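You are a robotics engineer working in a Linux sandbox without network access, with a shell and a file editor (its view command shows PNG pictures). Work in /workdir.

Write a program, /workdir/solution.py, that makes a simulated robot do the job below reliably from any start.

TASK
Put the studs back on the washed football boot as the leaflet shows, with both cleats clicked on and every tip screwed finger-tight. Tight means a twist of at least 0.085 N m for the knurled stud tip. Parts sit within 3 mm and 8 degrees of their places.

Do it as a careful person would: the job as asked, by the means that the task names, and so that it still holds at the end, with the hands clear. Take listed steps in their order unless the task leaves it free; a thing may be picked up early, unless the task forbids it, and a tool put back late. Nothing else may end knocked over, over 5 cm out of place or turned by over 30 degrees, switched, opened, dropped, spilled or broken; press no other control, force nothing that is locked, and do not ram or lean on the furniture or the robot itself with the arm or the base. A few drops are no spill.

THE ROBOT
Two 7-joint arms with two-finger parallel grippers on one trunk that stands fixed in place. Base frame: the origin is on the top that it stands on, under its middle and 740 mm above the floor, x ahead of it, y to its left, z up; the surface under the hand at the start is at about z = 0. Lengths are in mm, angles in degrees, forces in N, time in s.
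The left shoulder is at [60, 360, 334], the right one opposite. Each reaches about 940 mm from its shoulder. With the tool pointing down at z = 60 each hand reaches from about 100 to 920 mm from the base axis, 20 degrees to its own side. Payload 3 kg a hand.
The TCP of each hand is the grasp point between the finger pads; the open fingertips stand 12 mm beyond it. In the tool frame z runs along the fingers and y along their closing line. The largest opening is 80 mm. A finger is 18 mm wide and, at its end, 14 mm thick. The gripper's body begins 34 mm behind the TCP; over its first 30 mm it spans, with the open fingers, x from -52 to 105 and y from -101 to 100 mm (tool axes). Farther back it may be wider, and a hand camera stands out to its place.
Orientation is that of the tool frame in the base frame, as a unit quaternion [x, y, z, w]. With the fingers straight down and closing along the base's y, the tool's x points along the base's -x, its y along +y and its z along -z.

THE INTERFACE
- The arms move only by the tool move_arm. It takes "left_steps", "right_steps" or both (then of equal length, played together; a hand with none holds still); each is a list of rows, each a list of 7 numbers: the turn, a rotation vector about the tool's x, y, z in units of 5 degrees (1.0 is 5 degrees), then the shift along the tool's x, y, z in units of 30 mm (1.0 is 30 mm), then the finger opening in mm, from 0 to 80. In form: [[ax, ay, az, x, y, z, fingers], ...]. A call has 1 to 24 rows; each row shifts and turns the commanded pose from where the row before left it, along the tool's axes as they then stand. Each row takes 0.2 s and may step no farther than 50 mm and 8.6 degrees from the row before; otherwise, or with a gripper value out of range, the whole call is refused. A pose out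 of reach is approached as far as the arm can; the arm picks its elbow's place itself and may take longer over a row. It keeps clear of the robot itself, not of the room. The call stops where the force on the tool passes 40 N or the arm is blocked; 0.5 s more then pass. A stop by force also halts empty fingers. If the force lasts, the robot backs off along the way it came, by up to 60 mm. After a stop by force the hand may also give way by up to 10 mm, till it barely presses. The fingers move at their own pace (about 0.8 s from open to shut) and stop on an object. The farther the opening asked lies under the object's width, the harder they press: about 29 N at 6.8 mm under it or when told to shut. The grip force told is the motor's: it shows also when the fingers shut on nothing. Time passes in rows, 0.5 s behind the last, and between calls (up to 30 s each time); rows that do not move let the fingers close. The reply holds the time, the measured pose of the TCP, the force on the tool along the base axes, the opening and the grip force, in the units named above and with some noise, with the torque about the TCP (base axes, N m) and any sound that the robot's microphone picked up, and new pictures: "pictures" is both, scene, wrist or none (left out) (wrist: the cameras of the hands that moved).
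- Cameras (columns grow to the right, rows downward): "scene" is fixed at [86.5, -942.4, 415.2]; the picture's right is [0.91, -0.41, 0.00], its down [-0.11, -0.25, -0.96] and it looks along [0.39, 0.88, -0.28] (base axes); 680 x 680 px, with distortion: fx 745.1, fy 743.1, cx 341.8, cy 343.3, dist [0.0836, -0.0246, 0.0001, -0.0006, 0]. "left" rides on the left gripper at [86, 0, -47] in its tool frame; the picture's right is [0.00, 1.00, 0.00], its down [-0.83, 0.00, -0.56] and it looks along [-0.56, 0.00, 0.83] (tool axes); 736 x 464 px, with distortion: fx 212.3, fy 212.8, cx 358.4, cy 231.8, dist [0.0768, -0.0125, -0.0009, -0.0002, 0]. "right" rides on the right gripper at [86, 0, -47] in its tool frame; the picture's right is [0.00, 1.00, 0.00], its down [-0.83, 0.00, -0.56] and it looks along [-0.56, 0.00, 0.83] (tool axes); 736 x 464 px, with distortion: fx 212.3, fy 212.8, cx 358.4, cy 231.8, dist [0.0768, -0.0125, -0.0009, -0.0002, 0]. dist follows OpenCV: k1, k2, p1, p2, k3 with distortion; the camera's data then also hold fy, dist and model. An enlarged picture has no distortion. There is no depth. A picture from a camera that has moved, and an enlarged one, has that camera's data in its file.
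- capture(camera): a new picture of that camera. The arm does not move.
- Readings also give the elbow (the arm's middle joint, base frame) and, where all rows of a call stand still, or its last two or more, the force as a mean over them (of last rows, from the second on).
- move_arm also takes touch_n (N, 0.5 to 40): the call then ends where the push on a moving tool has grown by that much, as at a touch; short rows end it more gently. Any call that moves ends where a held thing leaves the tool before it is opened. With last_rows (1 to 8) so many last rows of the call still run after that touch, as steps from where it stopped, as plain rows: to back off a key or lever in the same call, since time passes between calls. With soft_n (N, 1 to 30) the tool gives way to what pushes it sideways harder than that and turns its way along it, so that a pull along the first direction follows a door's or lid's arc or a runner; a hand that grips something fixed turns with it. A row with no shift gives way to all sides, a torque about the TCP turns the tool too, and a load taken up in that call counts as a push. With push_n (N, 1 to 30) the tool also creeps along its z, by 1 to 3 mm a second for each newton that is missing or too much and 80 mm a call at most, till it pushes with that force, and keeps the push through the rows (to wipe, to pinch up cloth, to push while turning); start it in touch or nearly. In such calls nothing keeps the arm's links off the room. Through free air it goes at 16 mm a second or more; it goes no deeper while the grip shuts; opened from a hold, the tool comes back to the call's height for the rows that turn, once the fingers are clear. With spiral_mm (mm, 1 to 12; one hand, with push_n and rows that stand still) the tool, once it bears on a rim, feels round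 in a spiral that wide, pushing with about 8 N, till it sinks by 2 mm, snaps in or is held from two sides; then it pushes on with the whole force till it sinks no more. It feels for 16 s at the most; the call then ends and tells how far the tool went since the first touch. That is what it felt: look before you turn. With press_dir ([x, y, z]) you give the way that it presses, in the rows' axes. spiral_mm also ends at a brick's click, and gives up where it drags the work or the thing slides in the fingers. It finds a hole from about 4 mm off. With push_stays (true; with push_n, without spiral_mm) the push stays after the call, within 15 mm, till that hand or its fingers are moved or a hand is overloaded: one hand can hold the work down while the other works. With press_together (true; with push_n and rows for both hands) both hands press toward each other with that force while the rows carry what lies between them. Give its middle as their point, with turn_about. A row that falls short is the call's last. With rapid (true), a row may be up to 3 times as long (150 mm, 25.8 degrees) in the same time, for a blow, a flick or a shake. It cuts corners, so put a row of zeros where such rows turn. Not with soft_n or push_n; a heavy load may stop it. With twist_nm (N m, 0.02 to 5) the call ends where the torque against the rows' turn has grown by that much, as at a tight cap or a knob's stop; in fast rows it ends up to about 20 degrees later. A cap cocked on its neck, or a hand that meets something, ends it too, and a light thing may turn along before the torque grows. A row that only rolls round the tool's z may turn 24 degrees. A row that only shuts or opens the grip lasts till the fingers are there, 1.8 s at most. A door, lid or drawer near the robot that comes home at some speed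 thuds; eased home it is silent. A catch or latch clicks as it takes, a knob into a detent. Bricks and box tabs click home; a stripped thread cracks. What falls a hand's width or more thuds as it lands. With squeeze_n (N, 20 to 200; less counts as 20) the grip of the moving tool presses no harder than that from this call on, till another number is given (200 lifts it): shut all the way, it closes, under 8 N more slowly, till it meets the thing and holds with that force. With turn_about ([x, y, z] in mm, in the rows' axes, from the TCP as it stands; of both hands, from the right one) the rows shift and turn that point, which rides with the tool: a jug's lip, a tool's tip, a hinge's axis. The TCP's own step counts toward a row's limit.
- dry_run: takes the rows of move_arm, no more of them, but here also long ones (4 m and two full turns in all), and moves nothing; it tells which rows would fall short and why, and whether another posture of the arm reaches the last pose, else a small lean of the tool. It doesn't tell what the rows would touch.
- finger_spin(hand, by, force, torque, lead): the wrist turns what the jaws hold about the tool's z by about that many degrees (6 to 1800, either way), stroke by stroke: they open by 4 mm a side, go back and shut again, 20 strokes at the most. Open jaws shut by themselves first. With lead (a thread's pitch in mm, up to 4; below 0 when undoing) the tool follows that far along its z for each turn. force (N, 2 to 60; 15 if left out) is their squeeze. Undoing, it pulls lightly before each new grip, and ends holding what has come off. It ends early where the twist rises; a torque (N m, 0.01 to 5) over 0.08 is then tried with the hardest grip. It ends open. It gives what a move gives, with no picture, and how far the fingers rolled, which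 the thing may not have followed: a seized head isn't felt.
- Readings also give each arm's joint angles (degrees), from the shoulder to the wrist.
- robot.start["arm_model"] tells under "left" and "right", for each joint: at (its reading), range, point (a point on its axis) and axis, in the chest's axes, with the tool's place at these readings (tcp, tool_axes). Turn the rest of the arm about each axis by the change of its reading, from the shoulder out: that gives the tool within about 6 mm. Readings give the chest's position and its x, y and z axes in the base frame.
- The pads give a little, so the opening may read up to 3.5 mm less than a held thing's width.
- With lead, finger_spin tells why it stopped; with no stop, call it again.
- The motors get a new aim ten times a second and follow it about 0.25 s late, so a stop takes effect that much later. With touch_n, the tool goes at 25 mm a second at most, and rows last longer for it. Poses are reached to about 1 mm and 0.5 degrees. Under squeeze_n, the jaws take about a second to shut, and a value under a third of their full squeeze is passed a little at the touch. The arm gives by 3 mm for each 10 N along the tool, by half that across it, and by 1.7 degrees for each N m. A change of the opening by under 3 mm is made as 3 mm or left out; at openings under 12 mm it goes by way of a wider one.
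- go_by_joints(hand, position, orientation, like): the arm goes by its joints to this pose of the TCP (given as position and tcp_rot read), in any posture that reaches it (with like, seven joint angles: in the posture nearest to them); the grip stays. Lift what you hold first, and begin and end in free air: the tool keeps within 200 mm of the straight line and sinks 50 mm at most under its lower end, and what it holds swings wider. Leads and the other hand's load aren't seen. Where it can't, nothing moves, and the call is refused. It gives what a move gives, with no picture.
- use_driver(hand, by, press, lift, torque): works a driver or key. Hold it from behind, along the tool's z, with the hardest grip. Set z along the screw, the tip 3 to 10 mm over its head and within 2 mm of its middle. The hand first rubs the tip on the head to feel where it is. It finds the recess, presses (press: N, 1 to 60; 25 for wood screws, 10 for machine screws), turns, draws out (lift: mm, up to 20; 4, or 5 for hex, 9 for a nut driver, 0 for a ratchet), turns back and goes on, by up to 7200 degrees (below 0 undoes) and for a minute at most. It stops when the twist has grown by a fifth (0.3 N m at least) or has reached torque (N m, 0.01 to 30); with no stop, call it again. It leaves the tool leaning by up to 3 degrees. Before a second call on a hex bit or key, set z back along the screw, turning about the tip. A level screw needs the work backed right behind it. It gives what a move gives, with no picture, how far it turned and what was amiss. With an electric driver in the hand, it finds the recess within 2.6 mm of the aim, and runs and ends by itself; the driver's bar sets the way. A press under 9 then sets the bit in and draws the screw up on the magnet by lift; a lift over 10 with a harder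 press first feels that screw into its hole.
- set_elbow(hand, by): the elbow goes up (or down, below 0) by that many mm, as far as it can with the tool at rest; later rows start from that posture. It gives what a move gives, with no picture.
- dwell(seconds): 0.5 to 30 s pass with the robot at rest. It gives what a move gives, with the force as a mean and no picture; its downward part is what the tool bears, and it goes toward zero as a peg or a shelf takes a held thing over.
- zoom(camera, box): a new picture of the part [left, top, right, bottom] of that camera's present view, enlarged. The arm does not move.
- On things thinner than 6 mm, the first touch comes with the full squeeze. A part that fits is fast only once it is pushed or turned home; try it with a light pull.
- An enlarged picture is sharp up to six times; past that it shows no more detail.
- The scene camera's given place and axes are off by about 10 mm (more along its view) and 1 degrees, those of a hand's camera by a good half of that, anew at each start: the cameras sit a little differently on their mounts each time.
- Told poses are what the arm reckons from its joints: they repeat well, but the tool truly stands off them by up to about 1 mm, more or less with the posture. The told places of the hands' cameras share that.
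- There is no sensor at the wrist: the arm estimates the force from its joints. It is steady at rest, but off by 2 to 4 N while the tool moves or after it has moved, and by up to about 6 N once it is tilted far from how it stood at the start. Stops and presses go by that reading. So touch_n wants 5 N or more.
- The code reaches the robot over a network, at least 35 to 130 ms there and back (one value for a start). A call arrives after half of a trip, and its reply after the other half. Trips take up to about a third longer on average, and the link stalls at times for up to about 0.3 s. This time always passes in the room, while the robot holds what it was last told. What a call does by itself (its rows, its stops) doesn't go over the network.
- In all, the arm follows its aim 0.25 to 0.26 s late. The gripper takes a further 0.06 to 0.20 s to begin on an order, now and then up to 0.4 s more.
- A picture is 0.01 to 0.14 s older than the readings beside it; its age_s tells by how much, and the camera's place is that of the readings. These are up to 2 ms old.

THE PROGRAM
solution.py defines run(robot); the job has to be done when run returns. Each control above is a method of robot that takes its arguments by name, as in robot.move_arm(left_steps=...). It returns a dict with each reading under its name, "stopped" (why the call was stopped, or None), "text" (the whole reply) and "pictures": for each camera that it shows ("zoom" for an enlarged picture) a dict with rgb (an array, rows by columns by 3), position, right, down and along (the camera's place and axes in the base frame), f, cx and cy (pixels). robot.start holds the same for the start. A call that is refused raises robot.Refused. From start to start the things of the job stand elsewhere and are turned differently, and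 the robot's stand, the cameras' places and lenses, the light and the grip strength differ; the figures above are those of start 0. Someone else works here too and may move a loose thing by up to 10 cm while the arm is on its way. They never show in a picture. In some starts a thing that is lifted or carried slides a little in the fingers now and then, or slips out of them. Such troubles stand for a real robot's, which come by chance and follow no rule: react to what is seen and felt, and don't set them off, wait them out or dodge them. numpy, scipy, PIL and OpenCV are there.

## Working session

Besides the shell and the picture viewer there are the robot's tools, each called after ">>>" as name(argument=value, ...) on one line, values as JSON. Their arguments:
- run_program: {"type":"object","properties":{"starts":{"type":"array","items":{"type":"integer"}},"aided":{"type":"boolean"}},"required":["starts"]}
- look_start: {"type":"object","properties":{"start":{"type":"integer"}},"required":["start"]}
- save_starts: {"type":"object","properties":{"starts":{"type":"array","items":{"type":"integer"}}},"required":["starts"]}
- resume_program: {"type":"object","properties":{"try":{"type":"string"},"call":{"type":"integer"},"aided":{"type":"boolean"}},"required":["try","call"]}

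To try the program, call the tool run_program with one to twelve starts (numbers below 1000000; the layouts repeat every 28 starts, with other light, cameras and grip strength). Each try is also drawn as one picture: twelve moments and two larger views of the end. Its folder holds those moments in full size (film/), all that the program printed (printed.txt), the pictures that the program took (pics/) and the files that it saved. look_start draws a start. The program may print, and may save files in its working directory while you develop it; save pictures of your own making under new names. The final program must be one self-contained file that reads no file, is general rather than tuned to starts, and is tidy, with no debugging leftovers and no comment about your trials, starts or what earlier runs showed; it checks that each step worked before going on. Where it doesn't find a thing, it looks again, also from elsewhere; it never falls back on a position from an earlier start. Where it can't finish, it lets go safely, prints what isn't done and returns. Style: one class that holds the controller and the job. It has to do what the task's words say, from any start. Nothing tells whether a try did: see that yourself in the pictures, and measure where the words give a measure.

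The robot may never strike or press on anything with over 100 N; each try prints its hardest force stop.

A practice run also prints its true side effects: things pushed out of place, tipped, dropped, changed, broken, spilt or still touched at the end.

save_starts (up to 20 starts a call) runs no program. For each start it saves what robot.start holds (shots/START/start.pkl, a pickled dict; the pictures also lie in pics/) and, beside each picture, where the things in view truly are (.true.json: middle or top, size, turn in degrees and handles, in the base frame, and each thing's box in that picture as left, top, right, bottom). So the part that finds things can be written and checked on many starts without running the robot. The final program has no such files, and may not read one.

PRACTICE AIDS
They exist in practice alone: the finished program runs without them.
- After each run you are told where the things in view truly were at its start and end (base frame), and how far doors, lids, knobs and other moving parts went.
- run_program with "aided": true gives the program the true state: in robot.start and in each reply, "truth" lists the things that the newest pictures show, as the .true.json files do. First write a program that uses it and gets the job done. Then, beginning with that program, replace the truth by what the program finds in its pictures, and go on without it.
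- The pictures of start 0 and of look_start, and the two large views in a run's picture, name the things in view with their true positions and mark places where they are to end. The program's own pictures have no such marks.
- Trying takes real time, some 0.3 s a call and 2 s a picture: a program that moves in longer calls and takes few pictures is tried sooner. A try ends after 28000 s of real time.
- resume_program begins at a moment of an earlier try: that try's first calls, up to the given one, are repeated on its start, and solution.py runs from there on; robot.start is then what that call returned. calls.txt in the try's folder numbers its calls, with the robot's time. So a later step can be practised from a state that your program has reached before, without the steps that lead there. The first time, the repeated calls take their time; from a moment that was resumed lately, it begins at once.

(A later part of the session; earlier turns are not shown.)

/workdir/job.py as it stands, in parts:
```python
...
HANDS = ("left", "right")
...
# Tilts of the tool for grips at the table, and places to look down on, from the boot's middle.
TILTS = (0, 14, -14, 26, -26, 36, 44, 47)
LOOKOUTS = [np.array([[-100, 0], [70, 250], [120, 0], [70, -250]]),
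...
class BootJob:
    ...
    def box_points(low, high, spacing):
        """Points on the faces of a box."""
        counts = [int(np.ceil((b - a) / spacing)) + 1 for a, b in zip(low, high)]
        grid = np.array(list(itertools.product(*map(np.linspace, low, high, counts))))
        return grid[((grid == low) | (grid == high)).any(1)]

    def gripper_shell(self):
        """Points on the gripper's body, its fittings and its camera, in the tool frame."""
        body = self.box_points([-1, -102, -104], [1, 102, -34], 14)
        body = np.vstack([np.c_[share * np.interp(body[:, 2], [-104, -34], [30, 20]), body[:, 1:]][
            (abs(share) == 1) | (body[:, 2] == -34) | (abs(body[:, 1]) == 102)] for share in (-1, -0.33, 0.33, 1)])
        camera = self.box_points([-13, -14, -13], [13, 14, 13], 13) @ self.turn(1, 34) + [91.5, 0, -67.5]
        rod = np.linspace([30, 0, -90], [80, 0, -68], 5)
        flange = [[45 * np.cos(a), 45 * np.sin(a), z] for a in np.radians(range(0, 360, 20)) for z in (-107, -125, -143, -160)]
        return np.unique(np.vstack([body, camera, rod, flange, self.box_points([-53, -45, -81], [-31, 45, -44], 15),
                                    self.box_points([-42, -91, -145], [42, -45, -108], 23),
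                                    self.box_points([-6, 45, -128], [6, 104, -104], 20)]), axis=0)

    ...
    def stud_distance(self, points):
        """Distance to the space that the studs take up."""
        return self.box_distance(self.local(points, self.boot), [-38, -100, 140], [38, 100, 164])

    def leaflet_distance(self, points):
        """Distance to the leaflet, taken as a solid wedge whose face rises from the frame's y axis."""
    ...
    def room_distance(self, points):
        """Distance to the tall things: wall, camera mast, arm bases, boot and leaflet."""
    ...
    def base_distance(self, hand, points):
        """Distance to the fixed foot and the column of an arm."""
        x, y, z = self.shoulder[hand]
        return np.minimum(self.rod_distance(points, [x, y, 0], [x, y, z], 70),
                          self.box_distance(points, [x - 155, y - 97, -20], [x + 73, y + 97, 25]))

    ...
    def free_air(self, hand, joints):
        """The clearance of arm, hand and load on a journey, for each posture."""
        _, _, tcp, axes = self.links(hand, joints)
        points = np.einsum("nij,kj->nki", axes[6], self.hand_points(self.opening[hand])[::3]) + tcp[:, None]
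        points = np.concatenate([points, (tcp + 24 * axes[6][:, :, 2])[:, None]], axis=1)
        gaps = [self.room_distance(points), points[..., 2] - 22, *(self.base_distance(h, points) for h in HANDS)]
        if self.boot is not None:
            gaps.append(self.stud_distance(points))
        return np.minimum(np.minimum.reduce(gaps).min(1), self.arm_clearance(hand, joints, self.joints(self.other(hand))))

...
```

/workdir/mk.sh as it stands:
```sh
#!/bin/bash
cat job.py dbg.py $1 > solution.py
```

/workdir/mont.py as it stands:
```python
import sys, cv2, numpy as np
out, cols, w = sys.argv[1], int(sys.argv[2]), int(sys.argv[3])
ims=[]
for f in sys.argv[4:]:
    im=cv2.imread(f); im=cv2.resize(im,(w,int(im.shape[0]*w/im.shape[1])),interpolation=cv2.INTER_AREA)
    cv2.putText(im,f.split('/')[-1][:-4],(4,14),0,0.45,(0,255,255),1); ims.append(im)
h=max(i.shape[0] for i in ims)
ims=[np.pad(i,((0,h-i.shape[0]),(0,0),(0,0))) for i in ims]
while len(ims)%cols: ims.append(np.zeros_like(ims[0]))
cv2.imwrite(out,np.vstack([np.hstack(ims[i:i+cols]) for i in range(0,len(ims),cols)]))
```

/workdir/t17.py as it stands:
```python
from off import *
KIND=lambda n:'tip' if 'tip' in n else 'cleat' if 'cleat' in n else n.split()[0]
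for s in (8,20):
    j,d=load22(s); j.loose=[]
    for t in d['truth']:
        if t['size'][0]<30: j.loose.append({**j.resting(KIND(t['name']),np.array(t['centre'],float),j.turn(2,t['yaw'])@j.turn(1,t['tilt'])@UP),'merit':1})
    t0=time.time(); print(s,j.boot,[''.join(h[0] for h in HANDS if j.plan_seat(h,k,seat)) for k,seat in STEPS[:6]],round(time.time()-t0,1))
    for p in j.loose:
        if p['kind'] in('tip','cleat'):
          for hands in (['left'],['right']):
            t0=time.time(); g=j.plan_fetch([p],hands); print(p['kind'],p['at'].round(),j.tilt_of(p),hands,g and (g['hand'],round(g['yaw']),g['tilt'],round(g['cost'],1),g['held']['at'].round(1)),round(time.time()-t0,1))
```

View /workdir/v/a.png

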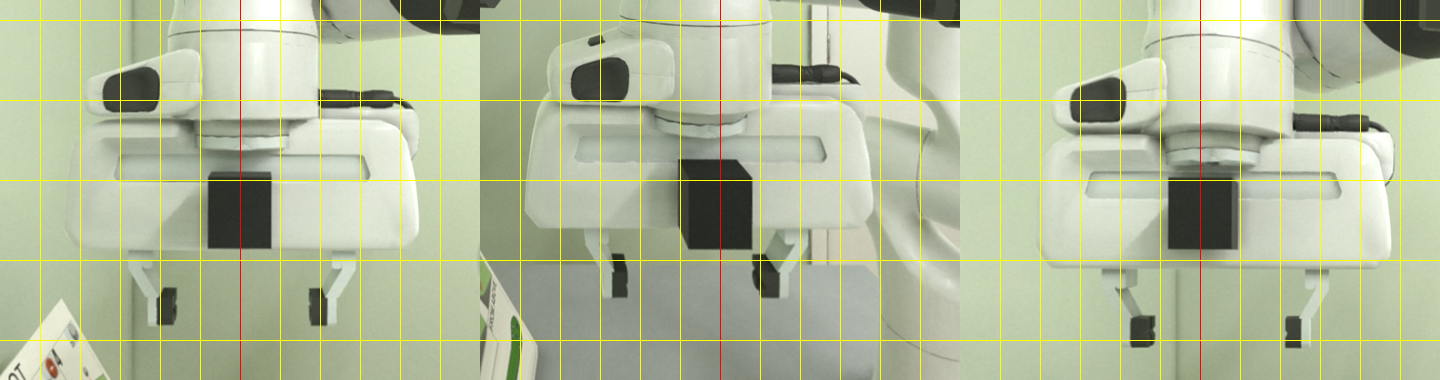

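```bash
cd /workdir && python - <<'EOF'
s=open('job.py').read()
s=s.replace("self.box_points([-53, -45, -81], [-31, 45, -44], 15)","self.box_points([-53, -17, -81], [-31, 17, -45], 12)")
s=s.replace("TILTS = (0, 14, -14, 26, -26, 36, 44, 47)","TILTS = (0, 14, -14, 26, -26, -32, 36, 44, 47)")
open('job.py','w').write(s)
EOF
./mk.sh; sed -i 's/for s in (8,20)/for s in (8,)/; s/(\[.left.\],\[.right.\])/(HANDS,)/' t17.py; python t17.py
```

```text
8 [290.01   0.52  -0.11] ['lr', 'lr', 'lr', 'lr', 'lr', 'lr'] 3.8
cleat [473. 186.   7.] 0 ('left', 'right') ('left', 180, 14, np.float64(1.4), array([-4.8,  0. ,  6.6])) 1.7
cleat [314. 150.   7.] 0 ('left', 'right') None 3.6
tip [ 382. -354.    8.] 0 ('left', 'right') ('left', 0, 0, np.float64(0.1), array([ 0. ,  0. , 10.8])) 0.8
tip [216.  20.   8.] 0 ('left', 'right') None 4.0
tip [ 421. -144.    8.] 0 ('left', 'right') ('right', 135, 0, np.float64(0.8), array([ 0. ,  0. , 10.8])) 0.7
tip [ 189. -134.    7.] 90 ('left', 'right') None 0.2
tip [ 418. -189.    8.] 0 ('left', 'right') ('right', 120, 0, np.float64(0.5), array([ 0. ,  0. , 10.8])) 0.8
tip [392. -82.   8.] 0 ('left', 'right') ('left', 165, -14, np.float64(0.9), array([ 5.9, -0. , 10. ])) 5.0
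```

>>> run_program(starts=[0,11], aided=true)

```text
start 0: the program ran to its end; ended at 7 s after 5 calls; force stops 0; side effects: none; picture: runs/024_start0/film.png
truly, at the start (base frame, mm): orange stud collar middle [228.0, 296.0, 21.0], turned -89.0 degrees; orange stud collar middle [229.0, 246.0, 21.0], turned -89.0 degrees; white stud collar middle [230.0, 197.0, 20.0], turned -89.0 degrees; white stud collar middle [231.0, 147.0, 20.0], turned -89.0 degrees; white stud collar middle [278.0, 298.0, 20.0], turned -89.0 degrees; white stud collar middle [279.0, 248.0, 20.0], turned -89.0 degrees; blue cleat middle [423.0, 10.0, 7.0], turned -38.0 degrees; blue cleat middle [212.0, 94.0, 7.0], turned 157.0 degrees; knurled stud tip middle [442.0, -40.0, 8.0], turned 111.0 degrees; knurled stud tip middle [209.0, -88.0, 8.0], turned 74.0 degrees; knurled stud tip middle [293.0, -284.0, 8.0], turned -156.0 degrees; knurled stud tip middle [364.0, 63.0, 8.0], turned -22.0 degrees; knurled stud tip middle [230.0, -172.0, 8.0], turned 124.0 degrees; knurled stud tip middle [250.0, -392.0, 8.0], turned 78.0 degrees; boot leaflet middle [644.0, -278.0, 133.0], turned -85.0 degrees
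truly, at the end (base frame, mm): orange stud collar middle [228.0, 296.0, 21.0], turned -89.0 degrees; orange stud collar middle [229.0, 246.0, 21.0], turned -89.0 degrees; white stud collar middle [230.0, 197.0, 20.0], turned -89.0 degrees; white stud collar middle [231.0, 147.0, 20.0], turned -89.0 degrees; white stud collar middle [278.0, 298.0, 20.0], turned -89.0 degrees; white stud collar middle [279.0, 248.0, 20.0], turned -89.0 degrees; blue cleat middle [423.0, 10.0, 7.0], turned -38.0 degrees; blue cleat middle [212.0, 94.0, 7.0], turned 157.0 degrees; knurled stud tip middle [442.0, -40.0, 8.0], turned 111.0 degrees; knurled stud tip middle [209.0, -88.0, 8.0], turned 74.0 degrees; knurled stud tip middle [293.0, -284.0, 8.0], turned -156.0 degrees; knurled stud tip middle [364.0, 63.0, 8.0], turned -22.0 degrees; knurled stud tip middle [230.0, -172.0, 8.0], turned 124.0 degrees; knurled stud tip middle [250.0, -392.0, 8.0], turned 78.0 degrees; football boot middle [290.0, -50.0, 96.0], turned -90.0 degrees
Traceback (most recent call last):
  File "solution.py", line 522, in in_sight
    gaps = [self.room_distance(rays).min(1), self.stud_distance(rays).min(1),
                                             ~~~~~~~~~~~~~~~~~~^^^^^^
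  File "solution.py", line 268, in stud_distance
    return self.box_distance(self.local(points, self.boot), [-38, -100, 140], [38, 100, 164])
                             ~~~~~~~~~~^^^^^^^^^^^^^^^^^^^
  File "solution.py", line 246, in local
    return (points - [pose[0], pose[1], 0]) @ self.turn(2, pose[2])
                      ~~~~^^^
TypeError: 'NoneType' object is not subscriptable
clock 7.3 done 0

start 11: the program ran to its end; ended at 6 s after 4 calls; force stops 0; side effects: none; picture: runs/024_start11/film.png
truly, at the start (base frame, mm): orange stud collar middle [230.0, 299.0, 21.0], turned -78.0 degrees; orange stud collar middle [241.0, 250.0, 21.0], turned -78.0 degrees; white stud collar middle [251.0, 201.0, 20.0], turned -78.0 degrees; white stud collar middle [262.0, 152.0, 20.0], turned -78.0 degrees; white stud collar middle [279.0, 310.0, 20.0], turned -78.0 degrees; white stud collar middle [289.0, 261.0, 20.0], turned -78.0 degrees; blue cleat middle [208.0, 7.0, 7.0], turned 59.0 degrees; blue cleat middle [381.0, 240.0, 7.0], turned 0.0 degrees; knurled stud tip middle [250.0, -165.0, 7.0], turned -168.0 degrees; knurled stud tip middle [225.0, -136.0, 8.0], turned -6.0 degrees; knurled stud tip middle [255.0, -385.0, 8.0], turned 110.0 degrees; knurled stud tip middle [327.0, -396.0, 8.0], turned -86.0 degrees; knurled stud tip middle [270.0, -438.0, 8.0], turned 73.0 degrees; knurled stud tip middle [400.0, -257.0, 8.0], turned 111.0 degrees; boot leaflet middle [542.0, -401.0, 133.0], turned -96.0 degrees; football boot middle [290.0, -50.0, 96.0], turned -90.0 degrees
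truly, at the end (base frame, mm): orange stud collar middle [230.0, 299.0, 21.0], turned -78.0 degrees; orange stud collar middle [241.0, 250.0, 21.0], turned -78.0 degrees; white stud collar middle [251.0, 201.0, 20.0], turned -78.0 degrees; white stud collar middle [262.0, 152.0, 20.0], turned -78.0 degrees; white stud collar middle [279.0, 310.0, 20.0], turned -78.0 degrees; white stud collar middle [289.0, 261.0, 20.0], turned -78.0 degrees; blue cleat middle [208.0, 7.0, 7.0], turned 59.0 degrees; blue cleat middle [381.0, 240.0, 7.0], turned 0.0 degrees; knurled stud tip middle [250.0, -165.0, 7.0], turned -168.0 degrees; knurled stud tip middle [225.0, -136.0, 8.0], turned -6.0 degrees; knurled stud tip middle [255.0, -385.0, 8.0], turned 110.0 degrees; knurled stud tip middle [327.0, -396.0, 8.0], turned -86.0 degrees; knurled stud tip middle [270.0, -438.0, 8.0], turned 73.0 degrees; knurled stud tip middle [400.0, -257.0, 8.0], turned 111.0 degrees; football boot middle [290.0, -50.0, 96.0], turned -90.0 degrees
Traceback (most recent call last):
  File "solution.py", line 522, in in_sight
    gaps = [self.room_distance(rays).min(1), self.stud_distance(rays).min(1),
                                             ~~~~~~~~~~~~~~~~~~^^^^^^
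  File "solution.py", line 268, in stud_distance
    return self.box_distance(self.local(points, self.boot), [-38, -100, 140], [38, 100, 164])
                             ~~~~~~~~~~^^^^^^^^^^^^^^^^^^^
  File "solution.py", line 246, in local
    return (points - [pose[0], pose[1], 0]) @ self.turn(2, pose[2])
                      ~~~~^^^
TypeError: 'NoneType' object is not subscriptable
clock 5.7 done 0
```

```bash
cd /workdir && python - <<'EOF'
s=open('job.py').read()
s=s.replace('''        """Distance to the space that the studs take up."""
''','''        """Distance to the space that the studs take up."""
        if self.boot is None:
            return np.full(points.shape[:-1], 99.0)
''')
s=s.replace('''        gaps = [self.room_distance(points), points[..., 2] - 22, *(self.base_distance(h, points) for h in HANDS)]
        if self.boot is not None:
            gaps.append(self.stud_distance(points))
''','''        gaps = [self.room_distance(points), self.stud_distance(points), points[..., 2] - 22,
                *(self.base_distance(h, points) for h in HANDS)]
''')
open('job.py','w').write(s)
EOF
./mk.sh; python -m pyflakes job.py 2>&1 | head
```

```text
python3.13: No module named pyflakes
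```

>>> run_program(starts=[11], aided=true)

```text
start 11: the program ran to its end; ended at 62 s after 61 calls; force stops 0; side effects: none; picture: runs/025_start11/film.png
truly, at the start (base frame, mm): orange stud collar middle [230.0, 299.0, 21.0], turned -78.0 degrees; orange stud collar middle [241.0, 250.0, 21.0], turned -78.0 degrees; white stud collar middle [251.0, 201.0, 20.0], turned -78.0 degrees; white stud collar middle [262.0, 152.0, 20.0], turned -78.0 degrees; white stud collar middle [279.0, 310.0, 20.0], turned -78.0 degrees; white stud collar middle [289.0, 261.0, 20.0], turned -78.0 degrees; blue cleat middle [208.0, 7.0, 7.0], turned 59.0 degrees; blue cleat middle [381.0, 240.0, 7.0], turned 0.0 degrees; knurled stud tip middle [250.0, -165.0, 7.0], turned -168.0 degrees; knurled stud tip middle [225.0, -136.0, 8.0], turned -6.0 degrees; knurled stud tip middle [255.0, -385.0, 8.0], turned 110.0 degrees; knurled stud tip middle [327.0, -396.0, 8.0], turned -86.0 degrees; knurled stud tip middle [270.0, -438.0, 8.0], turned 73.0 degrees; knurled stud tip middle [400.0, -257.0, 8.0], turned 111.0 degrees; boot leaflet middle [542.0, -401.0, 133.0], turned -96.0 degrees; football boot middle [290.0, -50.0, 96.0], turned -90.0 degrees
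truly, at the end (base frame, mm): orange stud collar middle [230.0, 299.0, 21.0], turned -78.0 degrees; orange stud collar middle [241.0, 250.0, 21.0], turned -78.0 degrees; white stud collar middle [251.0, 201.0, 20.0], turned -78.0 degrees; white stud collar middle [262.0, 152.0, 20.0], turned -78.0 degrees; white stud collar middle [279.0, 310.0, 20.0], turned -78.0 degrees; white stud collar middle [289.0, 261.0, 20.0], turned -78.0 degrees; blue cleat middle [208.0, 7.0, 7.0], turned 59.0 degrees; blue cleat middle [381.0, 240.0, 7.0], turned 0.0 degrees; knurled stud tip middle [250.0, -165.0, 7.0], turned -168.0 degrees; knurled stud tip middle [225.0, -136.0, 8.0], turned -6.0 degrees; knurled stud tip middle [255.0, -385.0, 8.0], turned 110.0 degrees; knurled stud tip middle [327.0, -396.0, 8.0], turned -86.0 degrees; knurled stud tip middle [270.0, -438.0, 8.0], turned 73.0 degrees; knurled stud tip middle [400.0, -257.0, 8.0], turned 111.0 degrees; football boot middle [290.0, -50.0, 96.0], turned -90.0 degrees; peg board middle [270.0, 231.0, 10.0], turned -78.0 degrees
Traceback (most recent call last):
  File "solution.py", line 1418, in method
    try: r = getattr(BootJob, name)(self, *a, **kw)
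             ~~~~~~~~~~~~~~~~~~~~~~^^^^^^^^^^^^^^^^
  File "solution.py", line 629, in get_bearings
    self.calibrate(hand)
    ~~~~~~~~~~~~~~^^^^^^
  File "solution.py", line 692, in calibrate
    raise Trouble(f"the {hand} camera does not make out the bushes")
<run_path>.Trouble: the right camera does not make out the bushes
clock 61.8 done 0
```

```bash
cd /workdir && cat runs/025_start11/log.txt; wc -l job.py; cut -c1-30 runs/025_start11/calls.txt | awk '{printf "%s:%s ", $1, $4}'; ls runs/025_start11/pics/*.png | tail -18 | xargs python mont.py v/a.png 6 250
```

```text
22  get_bearings left -> None mount[0.06, -0.33, -1.43, 0.02, 0.7, -0.05] sole[289.5 -48.    0.    0.4] leaf[ 446.9 -385.2   -7. ] 
62  get_bearings RAISED Trouble('the right camera does not make out the bushes')
1374 job.py
1:go_by_joints 2:go_by_joints 3:dwell 4:capture 5:zoom 6:zoom 7:go_by_joints 8:dwell 9:zoom 10:zoom 11:go_by_joints 12:dwell 13:zoom 14:zoom 15:go_by_joints 16:dwell 17:zoom 18:zoom 19:go_by_joints 20:go_by_joints 21:dwell 22:zoom 23:zoom 24:go_by_joints 25:go_by_joints 26:go_by_joints 27:go_by_joints 28:dwell 29:capture 30:zoom 31:zoom 32:go_by_joints 33:dwell 34:zoom 35:zoom 36:go_by_joints 37:dwell 38:zoom 39:zoom 40:go_by_joints 41:dwell 42:zoom 43:zoom 44:go_by_joints 45:go_by_joints 46:dwell 47:zoom 48:zoom 49:go_by_joints 50:dwell 51:zoom 52:zoom 53:go_by_joints 54:dwell 55:zoom 56:zoom 57:go_by_joints 58:go_by_joints 59:dwell 60:zoom 61:zoom 
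```

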